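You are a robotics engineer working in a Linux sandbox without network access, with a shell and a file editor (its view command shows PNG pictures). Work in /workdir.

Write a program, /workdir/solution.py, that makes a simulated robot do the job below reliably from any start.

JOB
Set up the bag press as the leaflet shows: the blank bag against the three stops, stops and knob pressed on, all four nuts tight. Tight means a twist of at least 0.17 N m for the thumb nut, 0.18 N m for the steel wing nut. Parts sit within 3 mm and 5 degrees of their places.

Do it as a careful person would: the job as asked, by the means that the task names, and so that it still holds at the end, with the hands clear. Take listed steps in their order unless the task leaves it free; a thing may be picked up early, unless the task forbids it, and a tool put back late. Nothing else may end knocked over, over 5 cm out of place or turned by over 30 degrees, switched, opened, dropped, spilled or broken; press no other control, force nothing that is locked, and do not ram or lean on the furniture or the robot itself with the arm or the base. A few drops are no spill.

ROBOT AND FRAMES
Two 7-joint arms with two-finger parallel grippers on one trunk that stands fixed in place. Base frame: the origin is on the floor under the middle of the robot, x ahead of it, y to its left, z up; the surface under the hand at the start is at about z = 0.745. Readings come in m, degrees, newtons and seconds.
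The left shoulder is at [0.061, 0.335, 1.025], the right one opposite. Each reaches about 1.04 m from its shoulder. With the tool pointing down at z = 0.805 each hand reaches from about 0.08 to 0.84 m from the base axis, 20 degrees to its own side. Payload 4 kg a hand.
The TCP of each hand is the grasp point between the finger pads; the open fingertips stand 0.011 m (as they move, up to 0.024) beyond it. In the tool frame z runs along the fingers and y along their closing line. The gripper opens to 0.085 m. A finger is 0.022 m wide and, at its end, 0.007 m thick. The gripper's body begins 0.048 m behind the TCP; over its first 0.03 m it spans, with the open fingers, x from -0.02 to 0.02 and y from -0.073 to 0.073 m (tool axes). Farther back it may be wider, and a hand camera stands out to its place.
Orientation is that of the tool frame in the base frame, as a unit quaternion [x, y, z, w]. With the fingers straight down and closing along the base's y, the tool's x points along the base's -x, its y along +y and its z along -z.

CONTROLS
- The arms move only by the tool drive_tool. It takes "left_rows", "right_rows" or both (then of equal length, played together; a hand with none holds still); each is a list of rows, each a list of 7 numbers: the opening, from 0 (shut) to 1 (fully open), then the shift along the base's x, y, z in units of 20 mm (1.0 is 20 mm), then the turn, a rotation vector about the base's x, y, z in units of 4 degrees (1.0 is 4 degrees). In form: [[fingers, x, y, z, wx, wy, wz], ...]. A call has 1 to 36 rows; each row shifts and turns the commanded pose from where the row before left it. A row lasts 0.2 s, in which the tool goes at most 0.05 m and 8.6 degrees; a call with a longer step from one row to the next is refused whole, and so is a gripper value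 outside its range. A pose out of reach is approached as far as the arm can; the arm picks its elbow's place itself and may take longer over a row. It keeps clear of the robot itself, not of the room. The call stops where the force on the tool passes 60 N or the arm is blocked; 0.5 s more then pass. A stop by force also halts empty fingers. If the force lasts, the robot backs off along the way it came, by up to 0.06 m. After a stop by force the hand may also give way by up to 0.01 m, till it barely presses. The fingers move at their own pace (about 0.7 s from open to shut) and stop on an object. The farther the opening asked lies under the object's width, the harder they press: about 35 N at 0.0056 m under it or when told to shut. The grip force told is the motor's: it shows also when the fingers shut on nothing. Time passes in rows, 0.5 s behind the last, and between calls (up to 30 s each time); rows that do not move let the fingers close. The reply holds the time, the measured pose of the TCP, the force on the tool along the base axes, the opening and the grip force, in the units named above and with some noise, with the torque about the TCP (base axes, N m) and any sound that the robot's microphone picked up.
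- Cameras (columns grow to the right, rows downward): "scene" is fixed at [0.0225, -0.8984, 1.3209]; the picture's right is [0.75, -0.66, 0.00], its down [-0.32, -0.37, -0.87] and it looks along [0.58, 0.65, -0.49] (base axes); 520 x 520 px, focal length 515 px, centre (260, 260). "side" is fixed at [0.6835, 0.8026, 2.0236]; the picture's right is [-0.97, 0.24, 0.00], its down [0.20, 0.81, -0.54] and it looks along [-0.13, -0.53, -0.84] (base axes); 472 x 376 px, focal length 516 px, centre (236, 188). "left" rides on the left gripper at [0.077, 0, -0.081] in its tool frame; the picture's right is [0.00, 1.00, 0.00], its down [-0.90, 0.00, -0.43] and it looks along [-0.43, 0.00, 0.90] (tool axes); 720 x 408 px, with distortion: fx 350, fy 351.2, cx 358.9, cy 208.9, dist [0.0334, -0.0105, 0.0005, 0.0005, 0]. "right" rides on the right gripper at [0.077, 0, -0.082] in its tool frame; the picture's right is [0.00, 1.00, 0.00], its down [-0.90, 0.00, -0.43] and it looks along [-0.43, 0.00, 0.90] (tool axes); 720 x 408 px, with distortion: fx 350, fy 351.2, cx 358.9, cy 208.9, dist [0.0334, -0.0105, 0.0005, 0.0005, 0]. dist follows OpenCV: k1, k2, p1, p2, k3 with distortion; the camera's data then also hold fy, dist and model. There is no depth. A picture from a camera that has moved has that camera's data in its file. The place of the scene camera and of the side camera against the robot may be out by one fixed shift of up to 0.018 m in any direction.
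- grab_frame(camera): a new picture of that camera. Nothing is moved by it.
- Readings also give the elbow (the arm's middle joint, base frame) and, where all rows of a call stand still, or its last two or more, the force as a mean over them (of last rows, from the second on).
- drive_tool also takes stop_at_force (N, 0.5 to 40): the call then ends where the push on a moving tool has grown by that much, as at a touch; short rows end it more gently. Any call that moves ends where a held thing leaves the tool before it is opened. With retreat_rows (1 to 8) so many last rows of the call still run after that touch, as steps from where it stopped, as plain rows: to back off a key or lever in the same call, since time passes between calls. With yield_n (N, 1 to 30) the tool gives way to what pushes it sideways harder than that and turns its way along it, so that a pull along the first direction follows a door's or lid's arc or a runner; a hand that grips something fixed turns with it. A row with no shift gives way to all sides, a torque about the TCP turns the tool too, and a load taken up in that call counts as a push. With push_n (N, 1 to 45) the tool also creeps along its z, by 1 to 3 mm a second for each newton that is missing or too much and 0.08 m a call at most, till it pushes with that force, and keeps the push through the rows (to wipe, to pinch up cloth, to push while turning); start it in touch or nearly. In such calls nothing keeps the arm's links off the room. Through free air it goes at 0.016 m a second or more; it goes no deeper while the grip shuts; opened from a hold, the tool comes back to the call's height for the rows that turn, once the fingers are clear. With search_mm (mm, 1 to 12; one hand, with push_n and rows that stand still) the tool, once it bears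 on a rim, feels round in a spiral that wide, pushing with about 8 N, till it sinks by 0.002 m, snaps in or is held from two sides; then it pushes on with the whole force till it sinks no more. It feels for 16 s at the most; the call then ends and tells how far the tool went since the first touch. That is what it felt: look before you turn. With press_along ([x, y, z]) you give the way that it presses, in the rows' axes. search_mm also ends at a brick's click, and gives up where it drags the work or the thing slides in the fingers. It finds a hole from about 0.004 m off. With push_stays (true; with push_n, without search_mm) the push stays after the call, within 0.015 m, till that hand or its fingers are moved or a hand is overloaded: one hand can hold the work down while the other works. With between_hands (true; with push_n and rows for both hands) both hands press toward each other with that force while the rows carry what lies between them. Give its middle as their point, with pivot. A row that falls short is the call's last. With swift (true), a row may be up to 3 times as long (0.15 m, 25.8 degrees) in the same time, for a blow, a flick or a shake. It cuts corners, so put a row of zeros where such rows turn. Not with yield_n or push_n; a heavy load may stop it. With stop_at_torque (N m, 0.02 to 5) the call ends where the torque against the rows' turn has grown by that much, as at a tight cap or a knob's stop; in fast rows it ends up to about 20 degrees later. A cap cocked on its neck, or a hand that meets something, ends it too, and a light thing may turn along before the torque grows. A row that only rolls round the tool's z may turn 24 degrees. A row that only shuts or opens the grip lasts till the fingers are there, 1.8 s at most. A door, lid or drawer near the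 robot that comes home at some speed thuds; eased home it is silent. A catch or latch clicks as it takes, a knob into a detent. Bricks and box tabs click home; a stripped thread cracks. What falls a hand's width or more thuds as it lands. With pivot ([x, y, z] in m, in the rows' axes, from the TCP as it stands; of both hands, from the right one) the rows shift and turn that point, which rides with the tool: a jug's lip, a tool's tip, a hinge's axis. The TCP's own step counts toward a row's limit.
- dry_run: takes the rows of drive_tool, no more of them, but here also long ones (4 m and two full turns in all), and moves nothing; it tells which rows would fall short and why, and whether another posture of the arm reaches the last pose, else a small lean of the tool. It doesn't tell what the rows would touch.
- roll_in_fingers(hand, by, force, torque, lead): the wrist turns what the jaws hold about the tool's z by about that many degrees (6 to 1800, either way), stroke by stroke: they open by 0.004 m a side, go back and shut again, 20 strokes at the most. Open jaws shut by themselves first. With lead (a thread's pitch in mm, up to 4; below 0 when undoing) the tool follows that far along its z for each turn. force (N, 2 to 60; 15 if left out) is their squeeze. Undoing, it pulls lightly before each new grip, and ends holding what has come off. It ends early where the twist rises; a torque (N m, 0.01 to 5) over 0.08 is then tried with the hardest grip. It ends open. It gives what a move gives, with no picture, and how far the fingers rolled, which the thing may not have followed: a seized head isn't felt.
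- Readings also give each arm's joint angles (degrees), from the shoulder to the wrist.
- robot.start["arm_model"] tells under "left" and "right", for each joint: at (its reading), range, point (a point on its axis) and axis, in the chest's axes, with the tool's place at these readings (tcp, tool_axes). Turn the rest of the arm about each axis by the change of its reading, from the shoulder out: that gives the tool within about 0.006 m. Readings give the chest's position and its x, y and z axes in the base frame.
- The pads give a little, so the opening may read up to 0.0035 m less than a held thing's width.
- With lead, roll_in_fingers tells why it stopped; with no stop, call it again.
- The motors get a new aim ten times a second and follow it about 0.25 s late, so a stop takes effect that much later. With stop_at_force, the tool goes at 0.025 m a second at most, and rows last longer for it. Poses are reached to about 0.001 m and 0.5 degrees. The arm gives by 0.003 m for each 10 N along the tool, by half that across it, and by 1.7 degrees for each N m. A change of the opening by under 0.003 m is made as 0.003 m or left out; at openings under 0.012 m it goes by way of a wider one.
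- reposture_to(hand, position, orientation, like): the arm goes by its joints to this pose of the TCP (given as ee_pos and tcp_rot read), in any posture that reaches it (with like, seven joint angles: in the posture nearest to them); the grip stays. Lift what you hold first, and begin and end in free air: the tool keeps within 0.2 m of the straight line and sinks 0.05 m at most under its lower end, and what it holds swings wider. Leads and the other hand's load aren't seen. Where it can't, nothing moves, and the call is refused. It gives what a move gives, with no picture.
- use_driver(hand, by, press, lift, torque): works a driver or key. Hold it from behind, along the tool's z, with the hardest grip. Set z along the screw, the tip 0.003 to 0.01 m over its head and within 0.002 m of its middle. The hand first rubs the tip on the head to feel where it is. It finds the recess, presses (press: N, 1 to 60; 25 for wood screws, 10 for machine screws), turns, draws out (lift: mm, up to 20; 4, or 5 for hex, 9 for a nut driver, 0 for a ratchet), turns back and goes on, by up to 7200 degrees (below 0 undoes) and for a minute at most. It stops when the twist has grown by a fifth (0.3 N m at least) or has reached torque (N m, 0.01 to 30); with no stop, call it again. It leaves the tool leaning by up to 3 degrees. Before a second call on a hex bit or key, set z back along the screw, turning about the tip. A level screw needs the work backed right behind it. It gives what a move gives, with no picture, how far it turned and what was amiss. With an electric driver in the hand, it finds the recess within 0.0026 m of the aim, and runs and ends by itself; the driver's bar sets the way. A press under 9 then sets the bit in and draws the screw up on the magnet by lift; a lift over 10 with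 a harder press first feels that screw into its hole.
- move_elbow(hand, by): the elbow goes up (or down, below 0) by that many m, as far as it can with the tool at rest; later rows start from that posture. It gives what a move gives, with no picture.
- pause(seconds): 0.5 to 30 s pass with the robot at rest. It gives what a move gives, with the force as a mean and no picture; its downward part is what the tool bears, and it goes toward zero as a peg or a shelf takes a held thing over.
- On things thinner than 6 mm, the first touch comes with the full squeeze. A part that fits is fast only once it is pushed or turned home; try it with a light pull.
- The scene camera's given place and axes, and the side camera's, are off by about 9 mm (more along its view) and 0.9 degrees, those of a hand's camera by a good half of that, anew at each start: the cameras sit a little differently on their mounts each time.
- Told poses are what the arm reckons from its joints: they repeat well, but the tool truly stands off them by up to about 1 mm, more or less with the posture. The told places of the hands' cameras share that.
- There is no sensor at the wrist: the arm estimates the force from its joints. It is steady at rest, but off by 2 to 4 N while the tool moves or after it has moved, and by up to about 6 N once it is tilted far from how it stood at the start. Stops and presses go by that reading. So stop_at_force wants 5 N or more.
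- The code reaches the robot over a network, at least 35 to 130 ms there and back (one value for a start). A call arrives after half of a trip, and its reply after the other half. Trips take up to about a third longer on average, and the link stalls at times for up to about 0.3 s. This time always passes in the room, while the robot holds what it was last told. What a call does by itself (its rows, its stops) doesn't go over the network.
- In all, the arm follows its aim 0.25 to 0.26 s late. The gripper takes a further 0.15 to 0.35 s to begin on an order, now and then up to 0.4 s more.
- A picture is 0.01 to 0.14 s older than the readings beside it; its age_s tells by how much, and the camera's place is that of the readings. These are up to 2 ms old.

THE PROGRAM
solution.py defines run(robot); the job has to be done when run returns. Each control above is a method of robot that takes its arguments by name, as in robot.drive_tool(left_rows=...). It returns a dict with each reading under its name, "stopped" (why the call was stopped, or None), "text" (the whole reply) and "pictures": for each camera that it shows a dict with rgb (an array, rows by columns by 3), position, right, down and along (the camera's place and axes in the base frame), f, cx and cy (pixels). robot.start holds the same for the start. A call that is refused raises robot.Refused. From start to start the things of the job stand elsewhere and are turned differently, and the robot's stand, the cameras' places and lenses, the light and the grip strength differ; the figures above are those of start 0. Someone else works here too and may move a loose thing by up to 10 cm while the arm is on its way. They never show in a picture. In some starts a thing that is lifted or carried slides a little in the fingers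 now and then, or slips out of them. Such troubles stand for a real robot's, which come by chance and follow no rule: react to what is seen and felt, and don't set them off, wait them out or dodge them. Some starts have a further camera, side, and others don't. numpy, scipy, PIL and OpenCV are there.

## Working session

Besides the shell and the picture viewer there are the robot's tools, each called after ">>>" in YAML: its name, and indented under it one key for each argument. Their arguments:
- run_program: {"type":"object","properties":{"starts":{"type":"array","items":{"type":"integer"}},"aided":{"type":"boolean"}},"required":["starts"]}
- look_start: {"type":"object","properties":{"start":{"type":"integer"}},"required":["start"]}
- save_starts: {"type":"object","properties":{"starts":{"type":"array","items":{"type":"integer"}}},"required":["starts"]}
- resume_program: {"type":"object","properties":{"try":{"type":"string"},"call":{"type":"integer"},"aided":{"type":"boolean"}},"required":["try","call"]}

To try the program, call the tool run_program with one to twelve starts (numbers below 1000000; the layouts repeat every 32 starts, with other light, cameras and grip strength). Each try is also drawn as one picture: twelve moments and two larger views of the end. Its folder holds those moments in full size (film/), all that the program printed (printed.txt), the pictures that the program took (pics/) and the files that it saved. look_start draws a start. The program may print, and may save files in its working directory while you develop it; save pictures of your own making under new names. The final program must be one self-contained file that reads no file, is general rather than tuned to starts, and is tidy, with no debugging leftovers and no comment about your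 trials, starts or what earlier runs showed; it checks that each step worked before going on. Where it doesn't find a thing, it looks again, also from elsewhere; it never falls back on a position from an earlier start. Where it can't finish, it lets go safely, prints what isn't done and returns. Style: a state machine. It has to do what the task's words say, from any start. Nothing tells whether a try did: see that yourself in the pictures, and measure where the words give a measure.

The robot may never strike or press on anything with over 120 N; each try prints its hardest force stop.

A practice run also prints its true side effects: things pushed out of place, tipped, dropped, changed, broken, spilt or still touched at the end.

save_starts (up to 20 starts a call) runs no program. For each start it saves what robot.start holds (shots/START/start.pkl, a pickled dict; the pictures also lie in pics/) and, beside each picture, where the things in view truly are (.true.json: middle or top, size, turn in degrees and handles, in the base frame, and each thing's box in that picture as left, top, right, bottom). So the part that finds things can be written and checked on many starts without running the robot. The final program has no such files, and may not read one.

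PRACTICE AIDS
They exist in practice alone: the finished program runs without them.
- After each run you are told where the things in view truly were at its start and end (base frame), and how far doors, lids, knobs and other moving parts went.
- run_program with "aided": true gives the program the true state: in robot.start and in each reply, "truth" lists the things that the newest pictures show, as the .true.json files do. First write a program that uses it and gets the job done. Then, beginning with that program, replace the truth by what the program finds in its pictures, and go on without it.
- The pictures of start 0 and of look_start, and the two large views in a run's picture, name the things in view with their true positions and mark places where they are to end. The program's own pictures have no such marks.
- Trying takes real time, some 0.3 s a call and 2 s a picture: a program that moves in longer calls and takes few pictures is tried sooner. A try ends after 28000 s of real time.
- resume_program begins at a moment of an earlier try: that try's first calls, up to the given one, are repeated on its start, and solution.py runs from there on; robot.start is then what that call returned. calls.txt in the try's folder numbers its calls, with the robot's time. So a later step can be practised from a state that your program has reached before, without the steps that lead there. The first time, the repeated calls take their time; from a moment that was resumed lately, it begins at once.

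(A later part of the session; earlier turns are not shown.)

View /workdir/tmp/a.png

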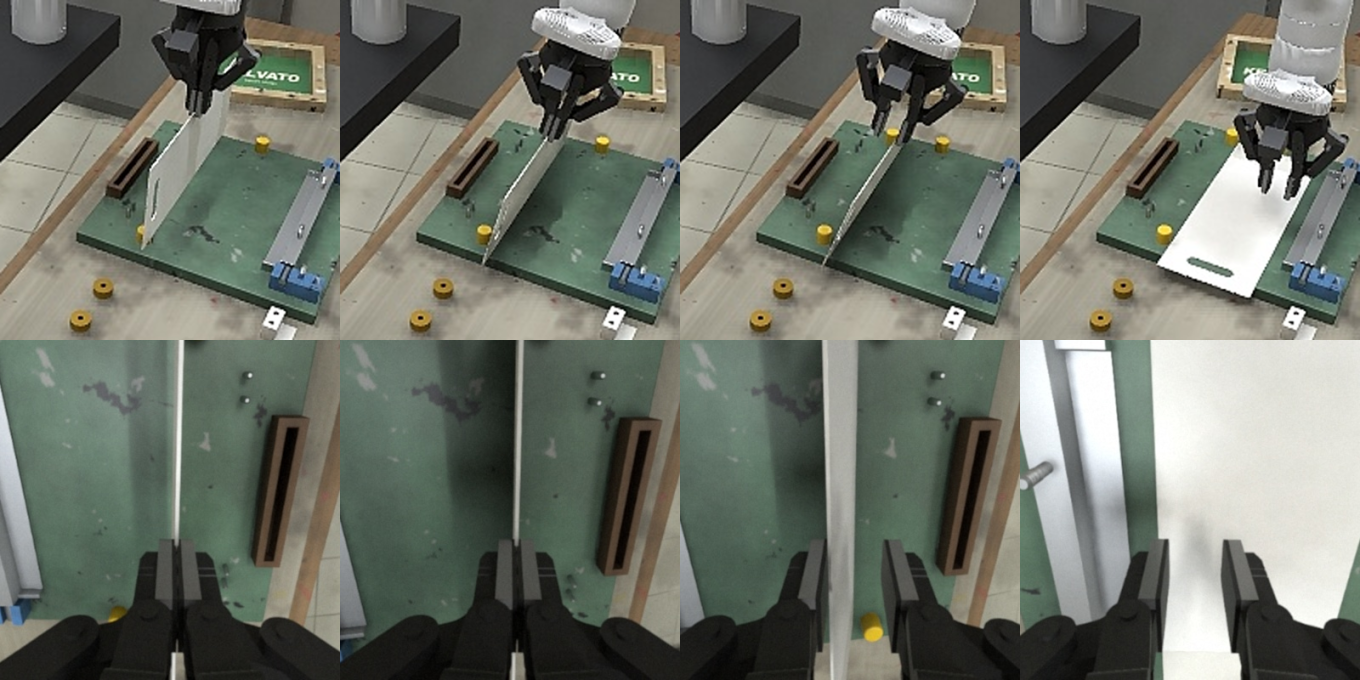

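```bash
cd /workdir; wc -l src/*.py; grep -n "def " src/h_job.py
```

```text
   425 src/a_geom.py
   113 src/b_shapes.py
   142 src/b_things.py
   179 src/c_arm.py
   125 src/d_calib.py
   198 src/e_find.py
   363 src/f_world.py
   398 src/g_plan.py
   721 src/h_job.py
  2664 total
36:    def __init__(self, kind, base, spot, entry, perch=0.0, yaw=0.0):
41:    def covers(self, points, margin):
47:    def pins(self):
53:def leaflet_steps():
69:    def __init__(self, robot):
75:    def run(self, state):
85:    def step(self):
89:    def goal(self):
93:    def snapped(self):
97:    def favouring(self, arm, by):
100:    def nearest_arm(self, place):
105:    def use(self, arm):
111:    def park(self):
114:    def go(self, pose, opening=None):
136:    def descend(self, above, below, force, pace):
140:    def check_hold(self):
148:    def look_at(self, place, span, yaw=None, *but, along=Z):
160:    def tour(self, arm, spots, span):
172:    def sight_base(self, views):
192:    def sight_in_place(self, views):
209:    def find_plate(self):
223:    def survey(self):
239:    def choose(self):
262:    def in_the_way(self, thing):
266:    def at_place(self, thing):
279:    def follow_hunch(self):
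289:    def look_for(self, kind, tours):
297:    def search_nearby(self):
303:    def search(self):
311:    def next_transfer(self, arms):
323:    def inspect(self):
344:    def plan(self):
355:    def sight_bar(self):
364:    def grasp(self):
394:    def sight_held(self, view):
410:    def carry(self):
432:    def set_down(self):
443:    def seat(self):
468:    def lead_in(self, tool, corner, stations):
484:    def release(self):
491:    def lay_bag(self):
512:    def fasten(self):
516:    def press(self):
537:    def begin_strokes(self, height, opening, carried):
549:    def straddle(self, strokes, yaw, rise, opening):
555:    def screw_thumb_nut(self):
577:    def screw_wing_nut(self):
582:        def entry():
609:    def align_bag(self):
625:    def bag_gaps(self):
630:    def nudge_bag(self):
653:    def check(self):
663:    def next_step(self):
671:    def recheck_bag(self):
678:    def track_plate(self):
684:    def recover(self):
705:    def give_up(self):
714:    def finish(self):
719:def run(robot):
```

```bash
cd /workdir; sed -n 1,365p src/h_job.py
```

```text
# ---------------------------------------------------------------- the job

# Places to look at (mm, plate's frame), each with the yaw of the hand.
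SURVEY = {"left": [(-330, -60, -90), (-330, 90, 0), (-330, -70, 0), (-330, 230, 90), (-350, 270, 0), (-330, -40, 90),
                   (-110, 30, 45), (-60, 230, 150)],
          "right": [(360, -80, -90), (380, 200, -90), (380, 210, 0), (380, 30, 0), (380, -120, 0), (360, -50, 90),
                    (20, 0, -45), (150, 230, -150)]}
SEARCH_SPOTS = [(100, -160), (300, -130), (470, -130), (470, 60), (300, 60), (470, 260), (300, 260), (100, 60)]
SEARCH_YAWS = [-45, 45, 110]
PINS_OF = {PLATE: PLATE_PINS, BAR: BAR_PINS, SCREEN: SCREEN_PINS}
BAG_CONTACTS = np.array([(-145, 2.5, 0), (-141.5, -57.5, 0), (102.5, -57.5, 0)]) * MM
# Pushes on the bag: the contacts that each closes, its way, its spot on the opposite edge, and how far past the goal it aims (mm).
BAG_PUSHES = [([0], -X, (145, 0, 0), 2.5), ([0], -X, (145, -20, 0), 2.5), ([0], -X, (145, 20, 0), 1), ([1, 2], -Y, (-20, 57.5, 0), 2.5),
              ([1], -Y, (-137, 57.5, 0), 2.5), ([2], -Y, (99, 57.5, 0), 2.5), ([2], -Y, (135, 57.5, 0), 0)]
# Ways into a snug place: the corner that leads (mm), then the stations as pitch, roll, and the shift outward, forward and up (mm).
LEAD_INS = {BAR: ((105, 0), [(0, 4.5, -3.5, 0, 26), (0, 4.5, -3.5, 0, 15), (0, 4.5, 2, 0, 15), (0, 0, 2, 0, 15), (0, 0, 0, 0, 14)]),
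            SQUEEGEE: ((56, 0), [(0, 5, -3.5, 0, 23), (0, 5, -3.5, 0, 13), (0, 5, 2, 0, 13), (0, 0, 2, 0, 13), (0, 0, 0, 0, 12)]),
            SCREEN: ((100, 95), [(4.5, 0, 0, -3, 22), (4.5, 0, 0, -3, 12), (4.5, 0, 0, 1, 12), (0, 0, 0, 1, 12), (0, 3, -3.5, 1, 12),
                                 (0, 3, -3.5, 1, 4), (0, 3, 2.5, 1, 4), (0, 0, 2.5, 1, 4), (0, 0, 0, 1, 3)])}
THREAD_PITCH = 1 * MM
MOST_TROUBLES, MOST_ROUNDS, MOST_NUDGES = 8, 14, 12


class Trouble(Exception):
    """Something did not go as planned."""


class Step:
    """One part to be fitted: its place on its base, and how far above that place it first meets the base (mm).

    A part that has to be pressed or screwed home stays perched above its place till then.
    """

    def __init__(self, kind, base, spot, entry, perch=0.0, yaw=0.0):
        self.kind, self.base, self.spot = kind, base, placed(*np.multiply(spot, MM), yaw)
        self.entry, self.perch = entry * MM, perch * MM
        self.troubles = self.rounds = self.stagings = self.searches = self.nudges = 0

    def covers(self, points, margin):
        """Which of these points of the base lie under the part in its place, or within the margin round it."""
        points, corners = self.spot.inv(points)[..., :2], self.kind.shape.corners[:, :2]
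        return ((points > corners.min(0) - margin) & (points < corners.max(0) + margin)).all(-1)

    def pins(self):
        """The shape of the base's pins at the part's place, or None."""
        pins = [pin for pin in PINS_OF[self.base] if self.covers(pin.mean(0) * MM, 0.018)]
        return Shape(pins, step=0.7) if pins and self.kind is not BAG else None


def leaflet_steps():
    return ([Step(STOP, PLATE, (*xy, 0), 9, 3) for xy in STOP_PINS]
            + [Step(REST, PLATE, (*xy, 0), 14) for xy in REST_PLACES]
            + [Step(BLOCK, PLATE, (*xy, 0), 40) for xy in HINGE_STUDS]
            + [Step(BAR, PLATE, (0, 95, 0), 21)]
            + [Step(KEEPER, PLATE, (*xy, 21), 19) for xy in HINGE_STUDS]
            + [Step(THUMB_NUT, PLATE, (*xy, 30), 10, 6.5) for xy in HINGE_STUDS]
            + [Step(BAG, PLATE, (19.5, -1.2, 0), 18), Step(SCREEN, BAR, (0, -95.3, 3), 19)]
            + [Step(JAW, BAR, (*xy, 23), 21) for xy in BAR_STUDS]
            + [Step(WING_NUT, BAR, (*xy, 31.3), 12.7, 9, 90) for xy in BAR_STUDS]
            + [Step(KNOB, SCREEN, (0, -85, 20), 9, 3), Step(SQUEEGEE, PLATE, (0, SLOT_Y, 0), 18)])


class Job:
    """The state machine.  A state is a method that returns the next state, or raises Trouble."""

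    def __init__(self, robot):
        self.robot, self.world, self.steps = robot, World(), leaflet_steps()
        self.arms = [Arm(robot, side) for side in ("left", "right")]
        self.arm = self.thing = self.obstacle = self.transfer = self.target = self.lost = None
        self.holding = self.plate_in_doubt = False

    def run(self, state):
        while state:
            try:
                state = state()
            except (Trouble, self.robot.Refused) as trouble:
                print(f"{self.step.kind.name}: {trouble}")
                self.step.troubles += 1
                state = None if state == self.give_up else self.recover if self.step.troubles < MOST_TROUBLES else self.give_up

    @property
    def step(self):
        return self.steps[0]

    @property
    def goal(self):
        return self.world.one(self.step.base).pose @ self.step.spot

    @property
    def snapped(self):
        """Whether a snap was heard since the part was picked up."""
        return any("snap" in arm.news for arm in self.arms)

    def favouring(self, arm, by):
        return {other: by * (other is not arm) for other in self.arms}

    def nearest_arm(self, place):
        return min(self.arms, key=lambda arm: np.linalg.norm(arm.shoulder - place))

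    # ------------------------------------------------------------ moving and looking

    def use(self, arm):
        """Makes this the working arm, with the other one out of its way."""
        if self.arm not in (None, arm):
            self.park()
        self.arm = arm

    def park(self):
        self.go(Pose(self.arm.shoulder + 0.29 * X + 0.21 * self.arm.outward + 0.03 * Z, DOWN))

    def go(self, pose, opening=None):
        """Takes the hand, and what it holds, through free air to the pose."""
        arm, load = self.arm, self.thing if self.holding else None
        if opening is not None:
            arm.asked_opening = opening
        for attempt in range(3):
            way = route(self.world, arm, pose, load)
            if way and arm.move(*way, pace=0.028 if load else 0.045) and distance(arm.aim, arm.pose) < 6 * MM:
                arm.trim()
                arm.raise_elbow()
                return
            log("go failed", bool(way), arm.reply["stopped"], pose.p - arm.pose.p)  #DEV
            arm.take_pose_as_aim()
            self.check_hold()
            arm.raise_elbow()
            if attempt or not way:
                retreat = Pose(arm.shoulder + (0.36, 0, 0.09), tool_rotation(arm.yaw))
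                arm.move(*route(self.world, arm, retreat, load) or [arm.aim.raised(0.05)])
                arm.unwind()
        arm.missed.append(pose)
        raise Trouble("the arm found no way")

    def descend(self, above, below, force, pace):
        """Goes straight down from one pose to the other; tells whether it met nothing on the way."""
        return self.arm.move(above, below, pace=pace, stop_at_force=force)

    def check_hold(self):
        if self.holding and (self.arm.opening < self.transfer.width - 5 * MM or "left the tool" in self.arm.news):
            held = self.arm.pose @ self.thing.in_hand
            lowest = held(self.thing.shape.corners)[:, 2].min()
            self.thing.pose = held.raised(self.world.ground(held.p[None], self.thing)[0] - lowest)
            self.thing.rating, self.holding = 0.0, False
            raise Trouble("it slipped out of the fingers")

    def look_at(self, place, span, yaw=None, *but, along=Z):
        """Two views of the place, from a little apart."""
        arm, pose = self.arm, viewpoint(self.world, self.arm, place, span, yaw, *but, along=along)
        if not pose:
            raise Trouble("there is no view of it")
        self.go(pose, FULL_OPENING)
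        views = [arm.look()]
        others = [pose.shifted(side * 0.05 * pose.R[:, 1]) for side in (1, -1)]
        other = min(others, key=lambda it: arm.strain(it.p, it.R) - 99 * self.world.clearance(hand_boxes(FULL_OPENING), it))
        self.go(other if arm.strain(other.p, other.R) < np.inf else pose.raised(0.03))
        return views + [arm.look()]

    def tour(self, arm, spots, span):
        """Pictures of these spots; those that the arm cannot get to see are left out."""
        pictures = []
        for x, y, yaw in spots:
            target = self.world.plate.pose((x * MM, y * MM, 0.06 if abs(yaw) == 150 else -PLATE_THICKNESS))
            pose = viewpoint(self.world, arm, target, span, yaw, *self.world.riders(self.world.plate))
            if pose:
                self.use(arm)
                self.go(pose, FULL_OPENING)
                pictures.append(arm.picture())
        return pictures

    def sight_base(self, views):
        """Puts the step's base where these views show it; that cancels the errors of the arm and its camera."""
        base, pins = self.world.one(self.step.base), self.step.pins
        views = self.world.dress(views, base, *self.world.all(PINS))
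        pose = slid_onto_edges(views, [base.shape, pins] if pins else [base.shape], base.pose, 8 * MM)
        if pins:
            pose, score = centred_on_pins(views, pins, pose)
        else:
            pose = fit(views, base.shape, pose, (1.5, 1.5, 0.02, 0.01, 0.01, 0.1), (3, 2, 2))
            score = edge_score(views, base.shape, pose)
        log("base", ((pose @ self.step.spot).p - self.goal.p) / MM, score)  #DEV
        show("base", views[0], (pins or base.shape, pose))  #DEV
        if score < 0.4 - 0.04 * self.step.troubles:
            self.plate_in_doubt = True
            raise Trouble(f"the {base.kind.name} is not where it was seen")
        self.plate_in_doubt |= distance(pose, base.pose) > 4 * MM
        motion = pose @ base.pose.inv
        self.world.shift(base, motion)
        return motion

    def sight_in_place(self, views):
        """Tells whether these views show the part at the step's place or perched over it; if so, its pose is set."""
        thing, step = self.thing, self.step
        views = self.world.dress(views, thing)
        starts = [slid_onto_edges(views, [thing.shape], self.goal @ placed(z=rise, yaw=yaw), 4 * MM)
                  for rise in {0, step.perch} for yaw in (range(0, 180, 10) if step.kind is WING_NUT else [0])]
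        fits = [fit(views, thing.shape, start, (2, 2, 2, 1.5, 1.5, 5), (6, 4, 3, 2, 2)) for start in starts]
        seen = best(Thing(thing.kind, pose, edge_score(views, thing.shape, pose)) for pose in fits)
        log("in place", (seen.place - self.goal(thing.shape.centre)) / MM, rotation_vector(seen.pose.R @ self.goal.R.T), seen.rating, colour_score(views, thing.kind, seen.pose))  #DEV
        show("check", views[0], (thing.shape, seen.pose))  #DEV
        if seen.rating < 0.5 or not self.at_place(seen):
            return False
        thing.pose = seen.pose
        return True

    # ------------------------------------------------------------ states: finding things

    def find_plate(self):
        """Looks from where the hands start and from their easy postures, and then from both sides of the bench's middle."""
        views = [arm.view(self.robot.start["pictures"][arm.side]) for arm in self.arms]
        for ahead in (0, 0.44, 0.52):
            for arm in self.arms:
                arm.move(Pose(arm.shoulder + (ahead, 0, 0.09), tool_rotation(heading(arm.outward)))) if ahead else arm.unwind()
                views.append(arm.look())
            for view in views:
                view.grey = colour_cast(view.smooth[view.open_area > 0][::50])
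            self.world.spot_plate(views)
            if self.world.plate:
                return self.survey
        return self.give_up

    def survey(self):
        """Tours the bench with both cameras, calibrates them on those pictures, and finds all the things."""
        world, views = self.world, []
        for arm in self.arms:
            pictures = self.tour(arm, SURVEY[arm.side], 0.28)
            if not calibrate(arm, pictures):
                raise Trouble(f"the {arm.side} camera does not make out its fingers")
            bench = world.plate.pose(np.random.default_rng(0).uniform((0.26, -0.18, -0.018), (0.46, 0.37, -0.018), (300, 3)) * (-arm.outward[1], 1, 1))
            own = [arm.view(picture) for picture in pictures]
            arm.grey = colour_cast(np.vstack([view.sample(view.project(bench)[None])[0][view.sees(bench)] for view in own]))
            views += [arm.view(picture) for picture in pictures]
        world.spot_fixtures(views)
        world.spot_loose_things(views, LOOSE_KINDS)
        log_world(world)  #DEV
        return self.choose

    def choose(self):
        """Picks the part for the leaflet's next step."""
        world = self.world
        if not self.steps:
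            return self.finish
        if self.plate_in_doubt:
            return self.track_plate
        if self.lost:
            return self.search_nearby
        if world.open_hunches():
            return self.follow_hunch
        if not world.loose(self.step.kind):
            return self.search
        self.step.rounds += 1
        self.thing = min(world.loose(self.step.kind), key=lambda thing: (
            not self.at_place(thing), thing.rating > 0, not self.in_the_way(thing), thing.troubles, thing is not self.thing,
            thing.pose.tilt + 50 * np.linalg.norm(thing.place - self.goal.p)))
        if self.obstacle in world.things:
            self.thing = self.obstacle
        elif not self.in_the_way(self.thing):
            self.thing = next(filter(self.in_the_way, world.loose(*SMALL_KINDS)), self.thing)
        return self.inspect if self.step.rounds <= MOST_ROUNDS else self.give_up

    def in_the_way(self, thing):
        """Whether the thing lies at, under or next to the step's place."""
        return self.step.covers((self.world.one(self.step.base).pose.inv @ thing.pose)(thing.shape.points), 8 * MM).any()

    def at_place(self, thing):
        """Whether the thing sits at the step's place, or perches over it."""
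        if thing.kind is not self.step.kind:
            return False
        apart = thing.place - self.goal(thing.shape.centre)
        if thing.kind is BAG:
            return thing.pose.tilt < 20 and np.linalg.norm(apart) < 0.06
        pose = min((thing.pose @ same for same in thing.kind.same), key=lambda it: distance(it, self.goal))
        square = (np.linalg.norm(rotation_vector(pose.R @ self.goal.R.T)) < 5
                  and np.ptp((pose(thing.shape.corners) - self.goal(thing.shape.corners))[:, 2]) < 5 * MM)
        return (np.linalg.norm(apart[:2]) < 4.5 * MM and -3 * MM < apart[2] < self.step.perch + 3 * MM
                and (thing.pose.tilt < 9 if self.step.perch else square))

    def follow_hunch(self):
        """Takes a close look at the likeliest of the patches that were unclear from afar."""
        _, kinds, place = hunch = max(self.world.open_hunches(), key=lambda hunch: hunch[0])
        self.world.hunches = [other for other in self.world.hunches if other is not hunch]
        if viewpoint(self.world, self.nearest_arm(place), place, 0.17):
            self.use(self.nearest_arm(place))
            seen = self.world.spot_at(self.look_at(place, 0.17), kinds, place, SURE - 0.04 * self.step.searches)
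            log("hunch", place, seen and (seen.kind.name, seen.rating))  #DEV
        return self.choose

    def look_for(self, kind, tours):
        views = [arm.view(picture) for arm, spots in tours.items() for picture in self.tour(arm, spots, 0.26)]
        self.world.hunches = []
        for all_ways in (False, True):
            self.world.spot_loose_things(views, [kind], all_ways)
        log_world(self.world)  #DEV
        return self.choose

    def search_nearby(self):
        """Looks for a lost part round where it was last."""
        thing, self.lost = self.lost, None
        x, y, _ = self.world.plate.pose.inv(thing.place) / MM
        return self.look_for(thing.kind, {self.nearest_arm(thing.place): [(x, y - 50, 0), (x, y + 50, 0), (x - 50, y, 90), (x + 50, y, -90)]})

    def search(self):
        """Looks for the missing part over the whole bench, from new sides each time."""
        if self.step.searches == len(SEARCH_YAWS):
            return self.give_up
        yaw = SEARCH_YAWS[self.step.searches]
        self.step.searches += 1
        return self.look_for(self.step.kind, {arm: [(x * -arm.outward[1], y, yaw * arm.outward[1]) for x, y in SEARCH_SPOTS] for arm in self.arms})

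    def next_transfer(self, arms):
        world, thing, step, goal = self.world, self.thing, self.step, self.goal
        if step.kind is BAG:
            goal = goal @ Pose((3 * MM, -51.5 * MM, 59 * MM), turn(X, 90))
        if thing.kind is not step.kind or thing is self.obstacle:
            transfer = plan_moving_aside(world, arms, thing)
        elif thing.kind is WING_NUT and abs(thing.pose.R[2, 1]) > 0.92:
            transfer = plan_righting(world, arms, thing)
        else:
            transfer = plan_transfer(world, arms, thing, goal, step.entry, 3 + step.stagings)
        return transfer or plan_rough_transfer(world, arms, thing)

    def inspect(self):
        """Takes a close look at the part, with the hand that is to pick it up."""
        thing, yaw = self.thing, None
        transfer = None if self.at_place(thing) else self.next_transfer(self.favouring(self.arm, 0.3))
        if transfer and thing.kind in SMALL_KINDS:
            yaw = yaw_and_lean((transfer.start @ transfer.take).R)[0]
        self.use(transfer.arm if transfer else self.nearest_arm(thing.place))
        views = self.look_at(thing.place, 0.15 + thing.shape.radius, yaw, thing, along=thing.telling_line)
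        if thing.kind is self.step.kind and self.in_the_way(thing) and self.sight_in_place(views):
            return self.fasten
        place, line = thing.place, thing.telling_line
        there = self.world.spot_again(views, thing)
        log("inspect", thing.kind.name, there and ((thing.place - place) / MM, thing.pose.p, thing.pose.yaw, thing.pose.tilt, thing.rating))  #DEV
        show("inspect", views[0], (thing.shape, thing.pose))  #DEV
        if not there:
            self.lost = thing
            raise Trouble("it is not where it was seen")
        if self.at_place(thing):
            return self.fasten
        return self.plan if np.linalg.norm(thing.place - place) < 0.03 and abs(thing.telling_line @ line) > 0.8 else self.choose

    def plan(self):
        """Plans the part's next transfer; if no hand gets at it, its nearest neighbour is to be moved first."""
        thing = self.thing
        self.transfer = self.next_transfer(self.favouring(self.arm, 2))
        if not self.transfer:
            self.obstacle = self.world.nearest_obstacle(thing)
            raise Trouble(f"no hand can take the {thing.kind.name}")
        log_transfer(self.transfer)  #DEV
        self.use(self.transfer.arm)
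        return self.sight_bar if thing.kind is SCREEN and self.transfer.final else self.grasp

    def sight_bar(self):
        """The screen will hide the bar from the hand that carries it, so that hand looks at the bar first."""
        transfer, bar = self.transfer, self.world.one(BAR)
        views = self.look_at(bar.place, 0.2, yaw_and_lean((transfer.goal @ transfer.hold).R)[0])
        transfer.goal = self.sight_base(views) @ transfer.goal
        return self.grasp

    # ------------------------------------------------------------ states: moving a part

    def grasp(self):
        """Makes sure from just above, if the part shows from there, that it has not been moved; takes it and lifts it."""
```

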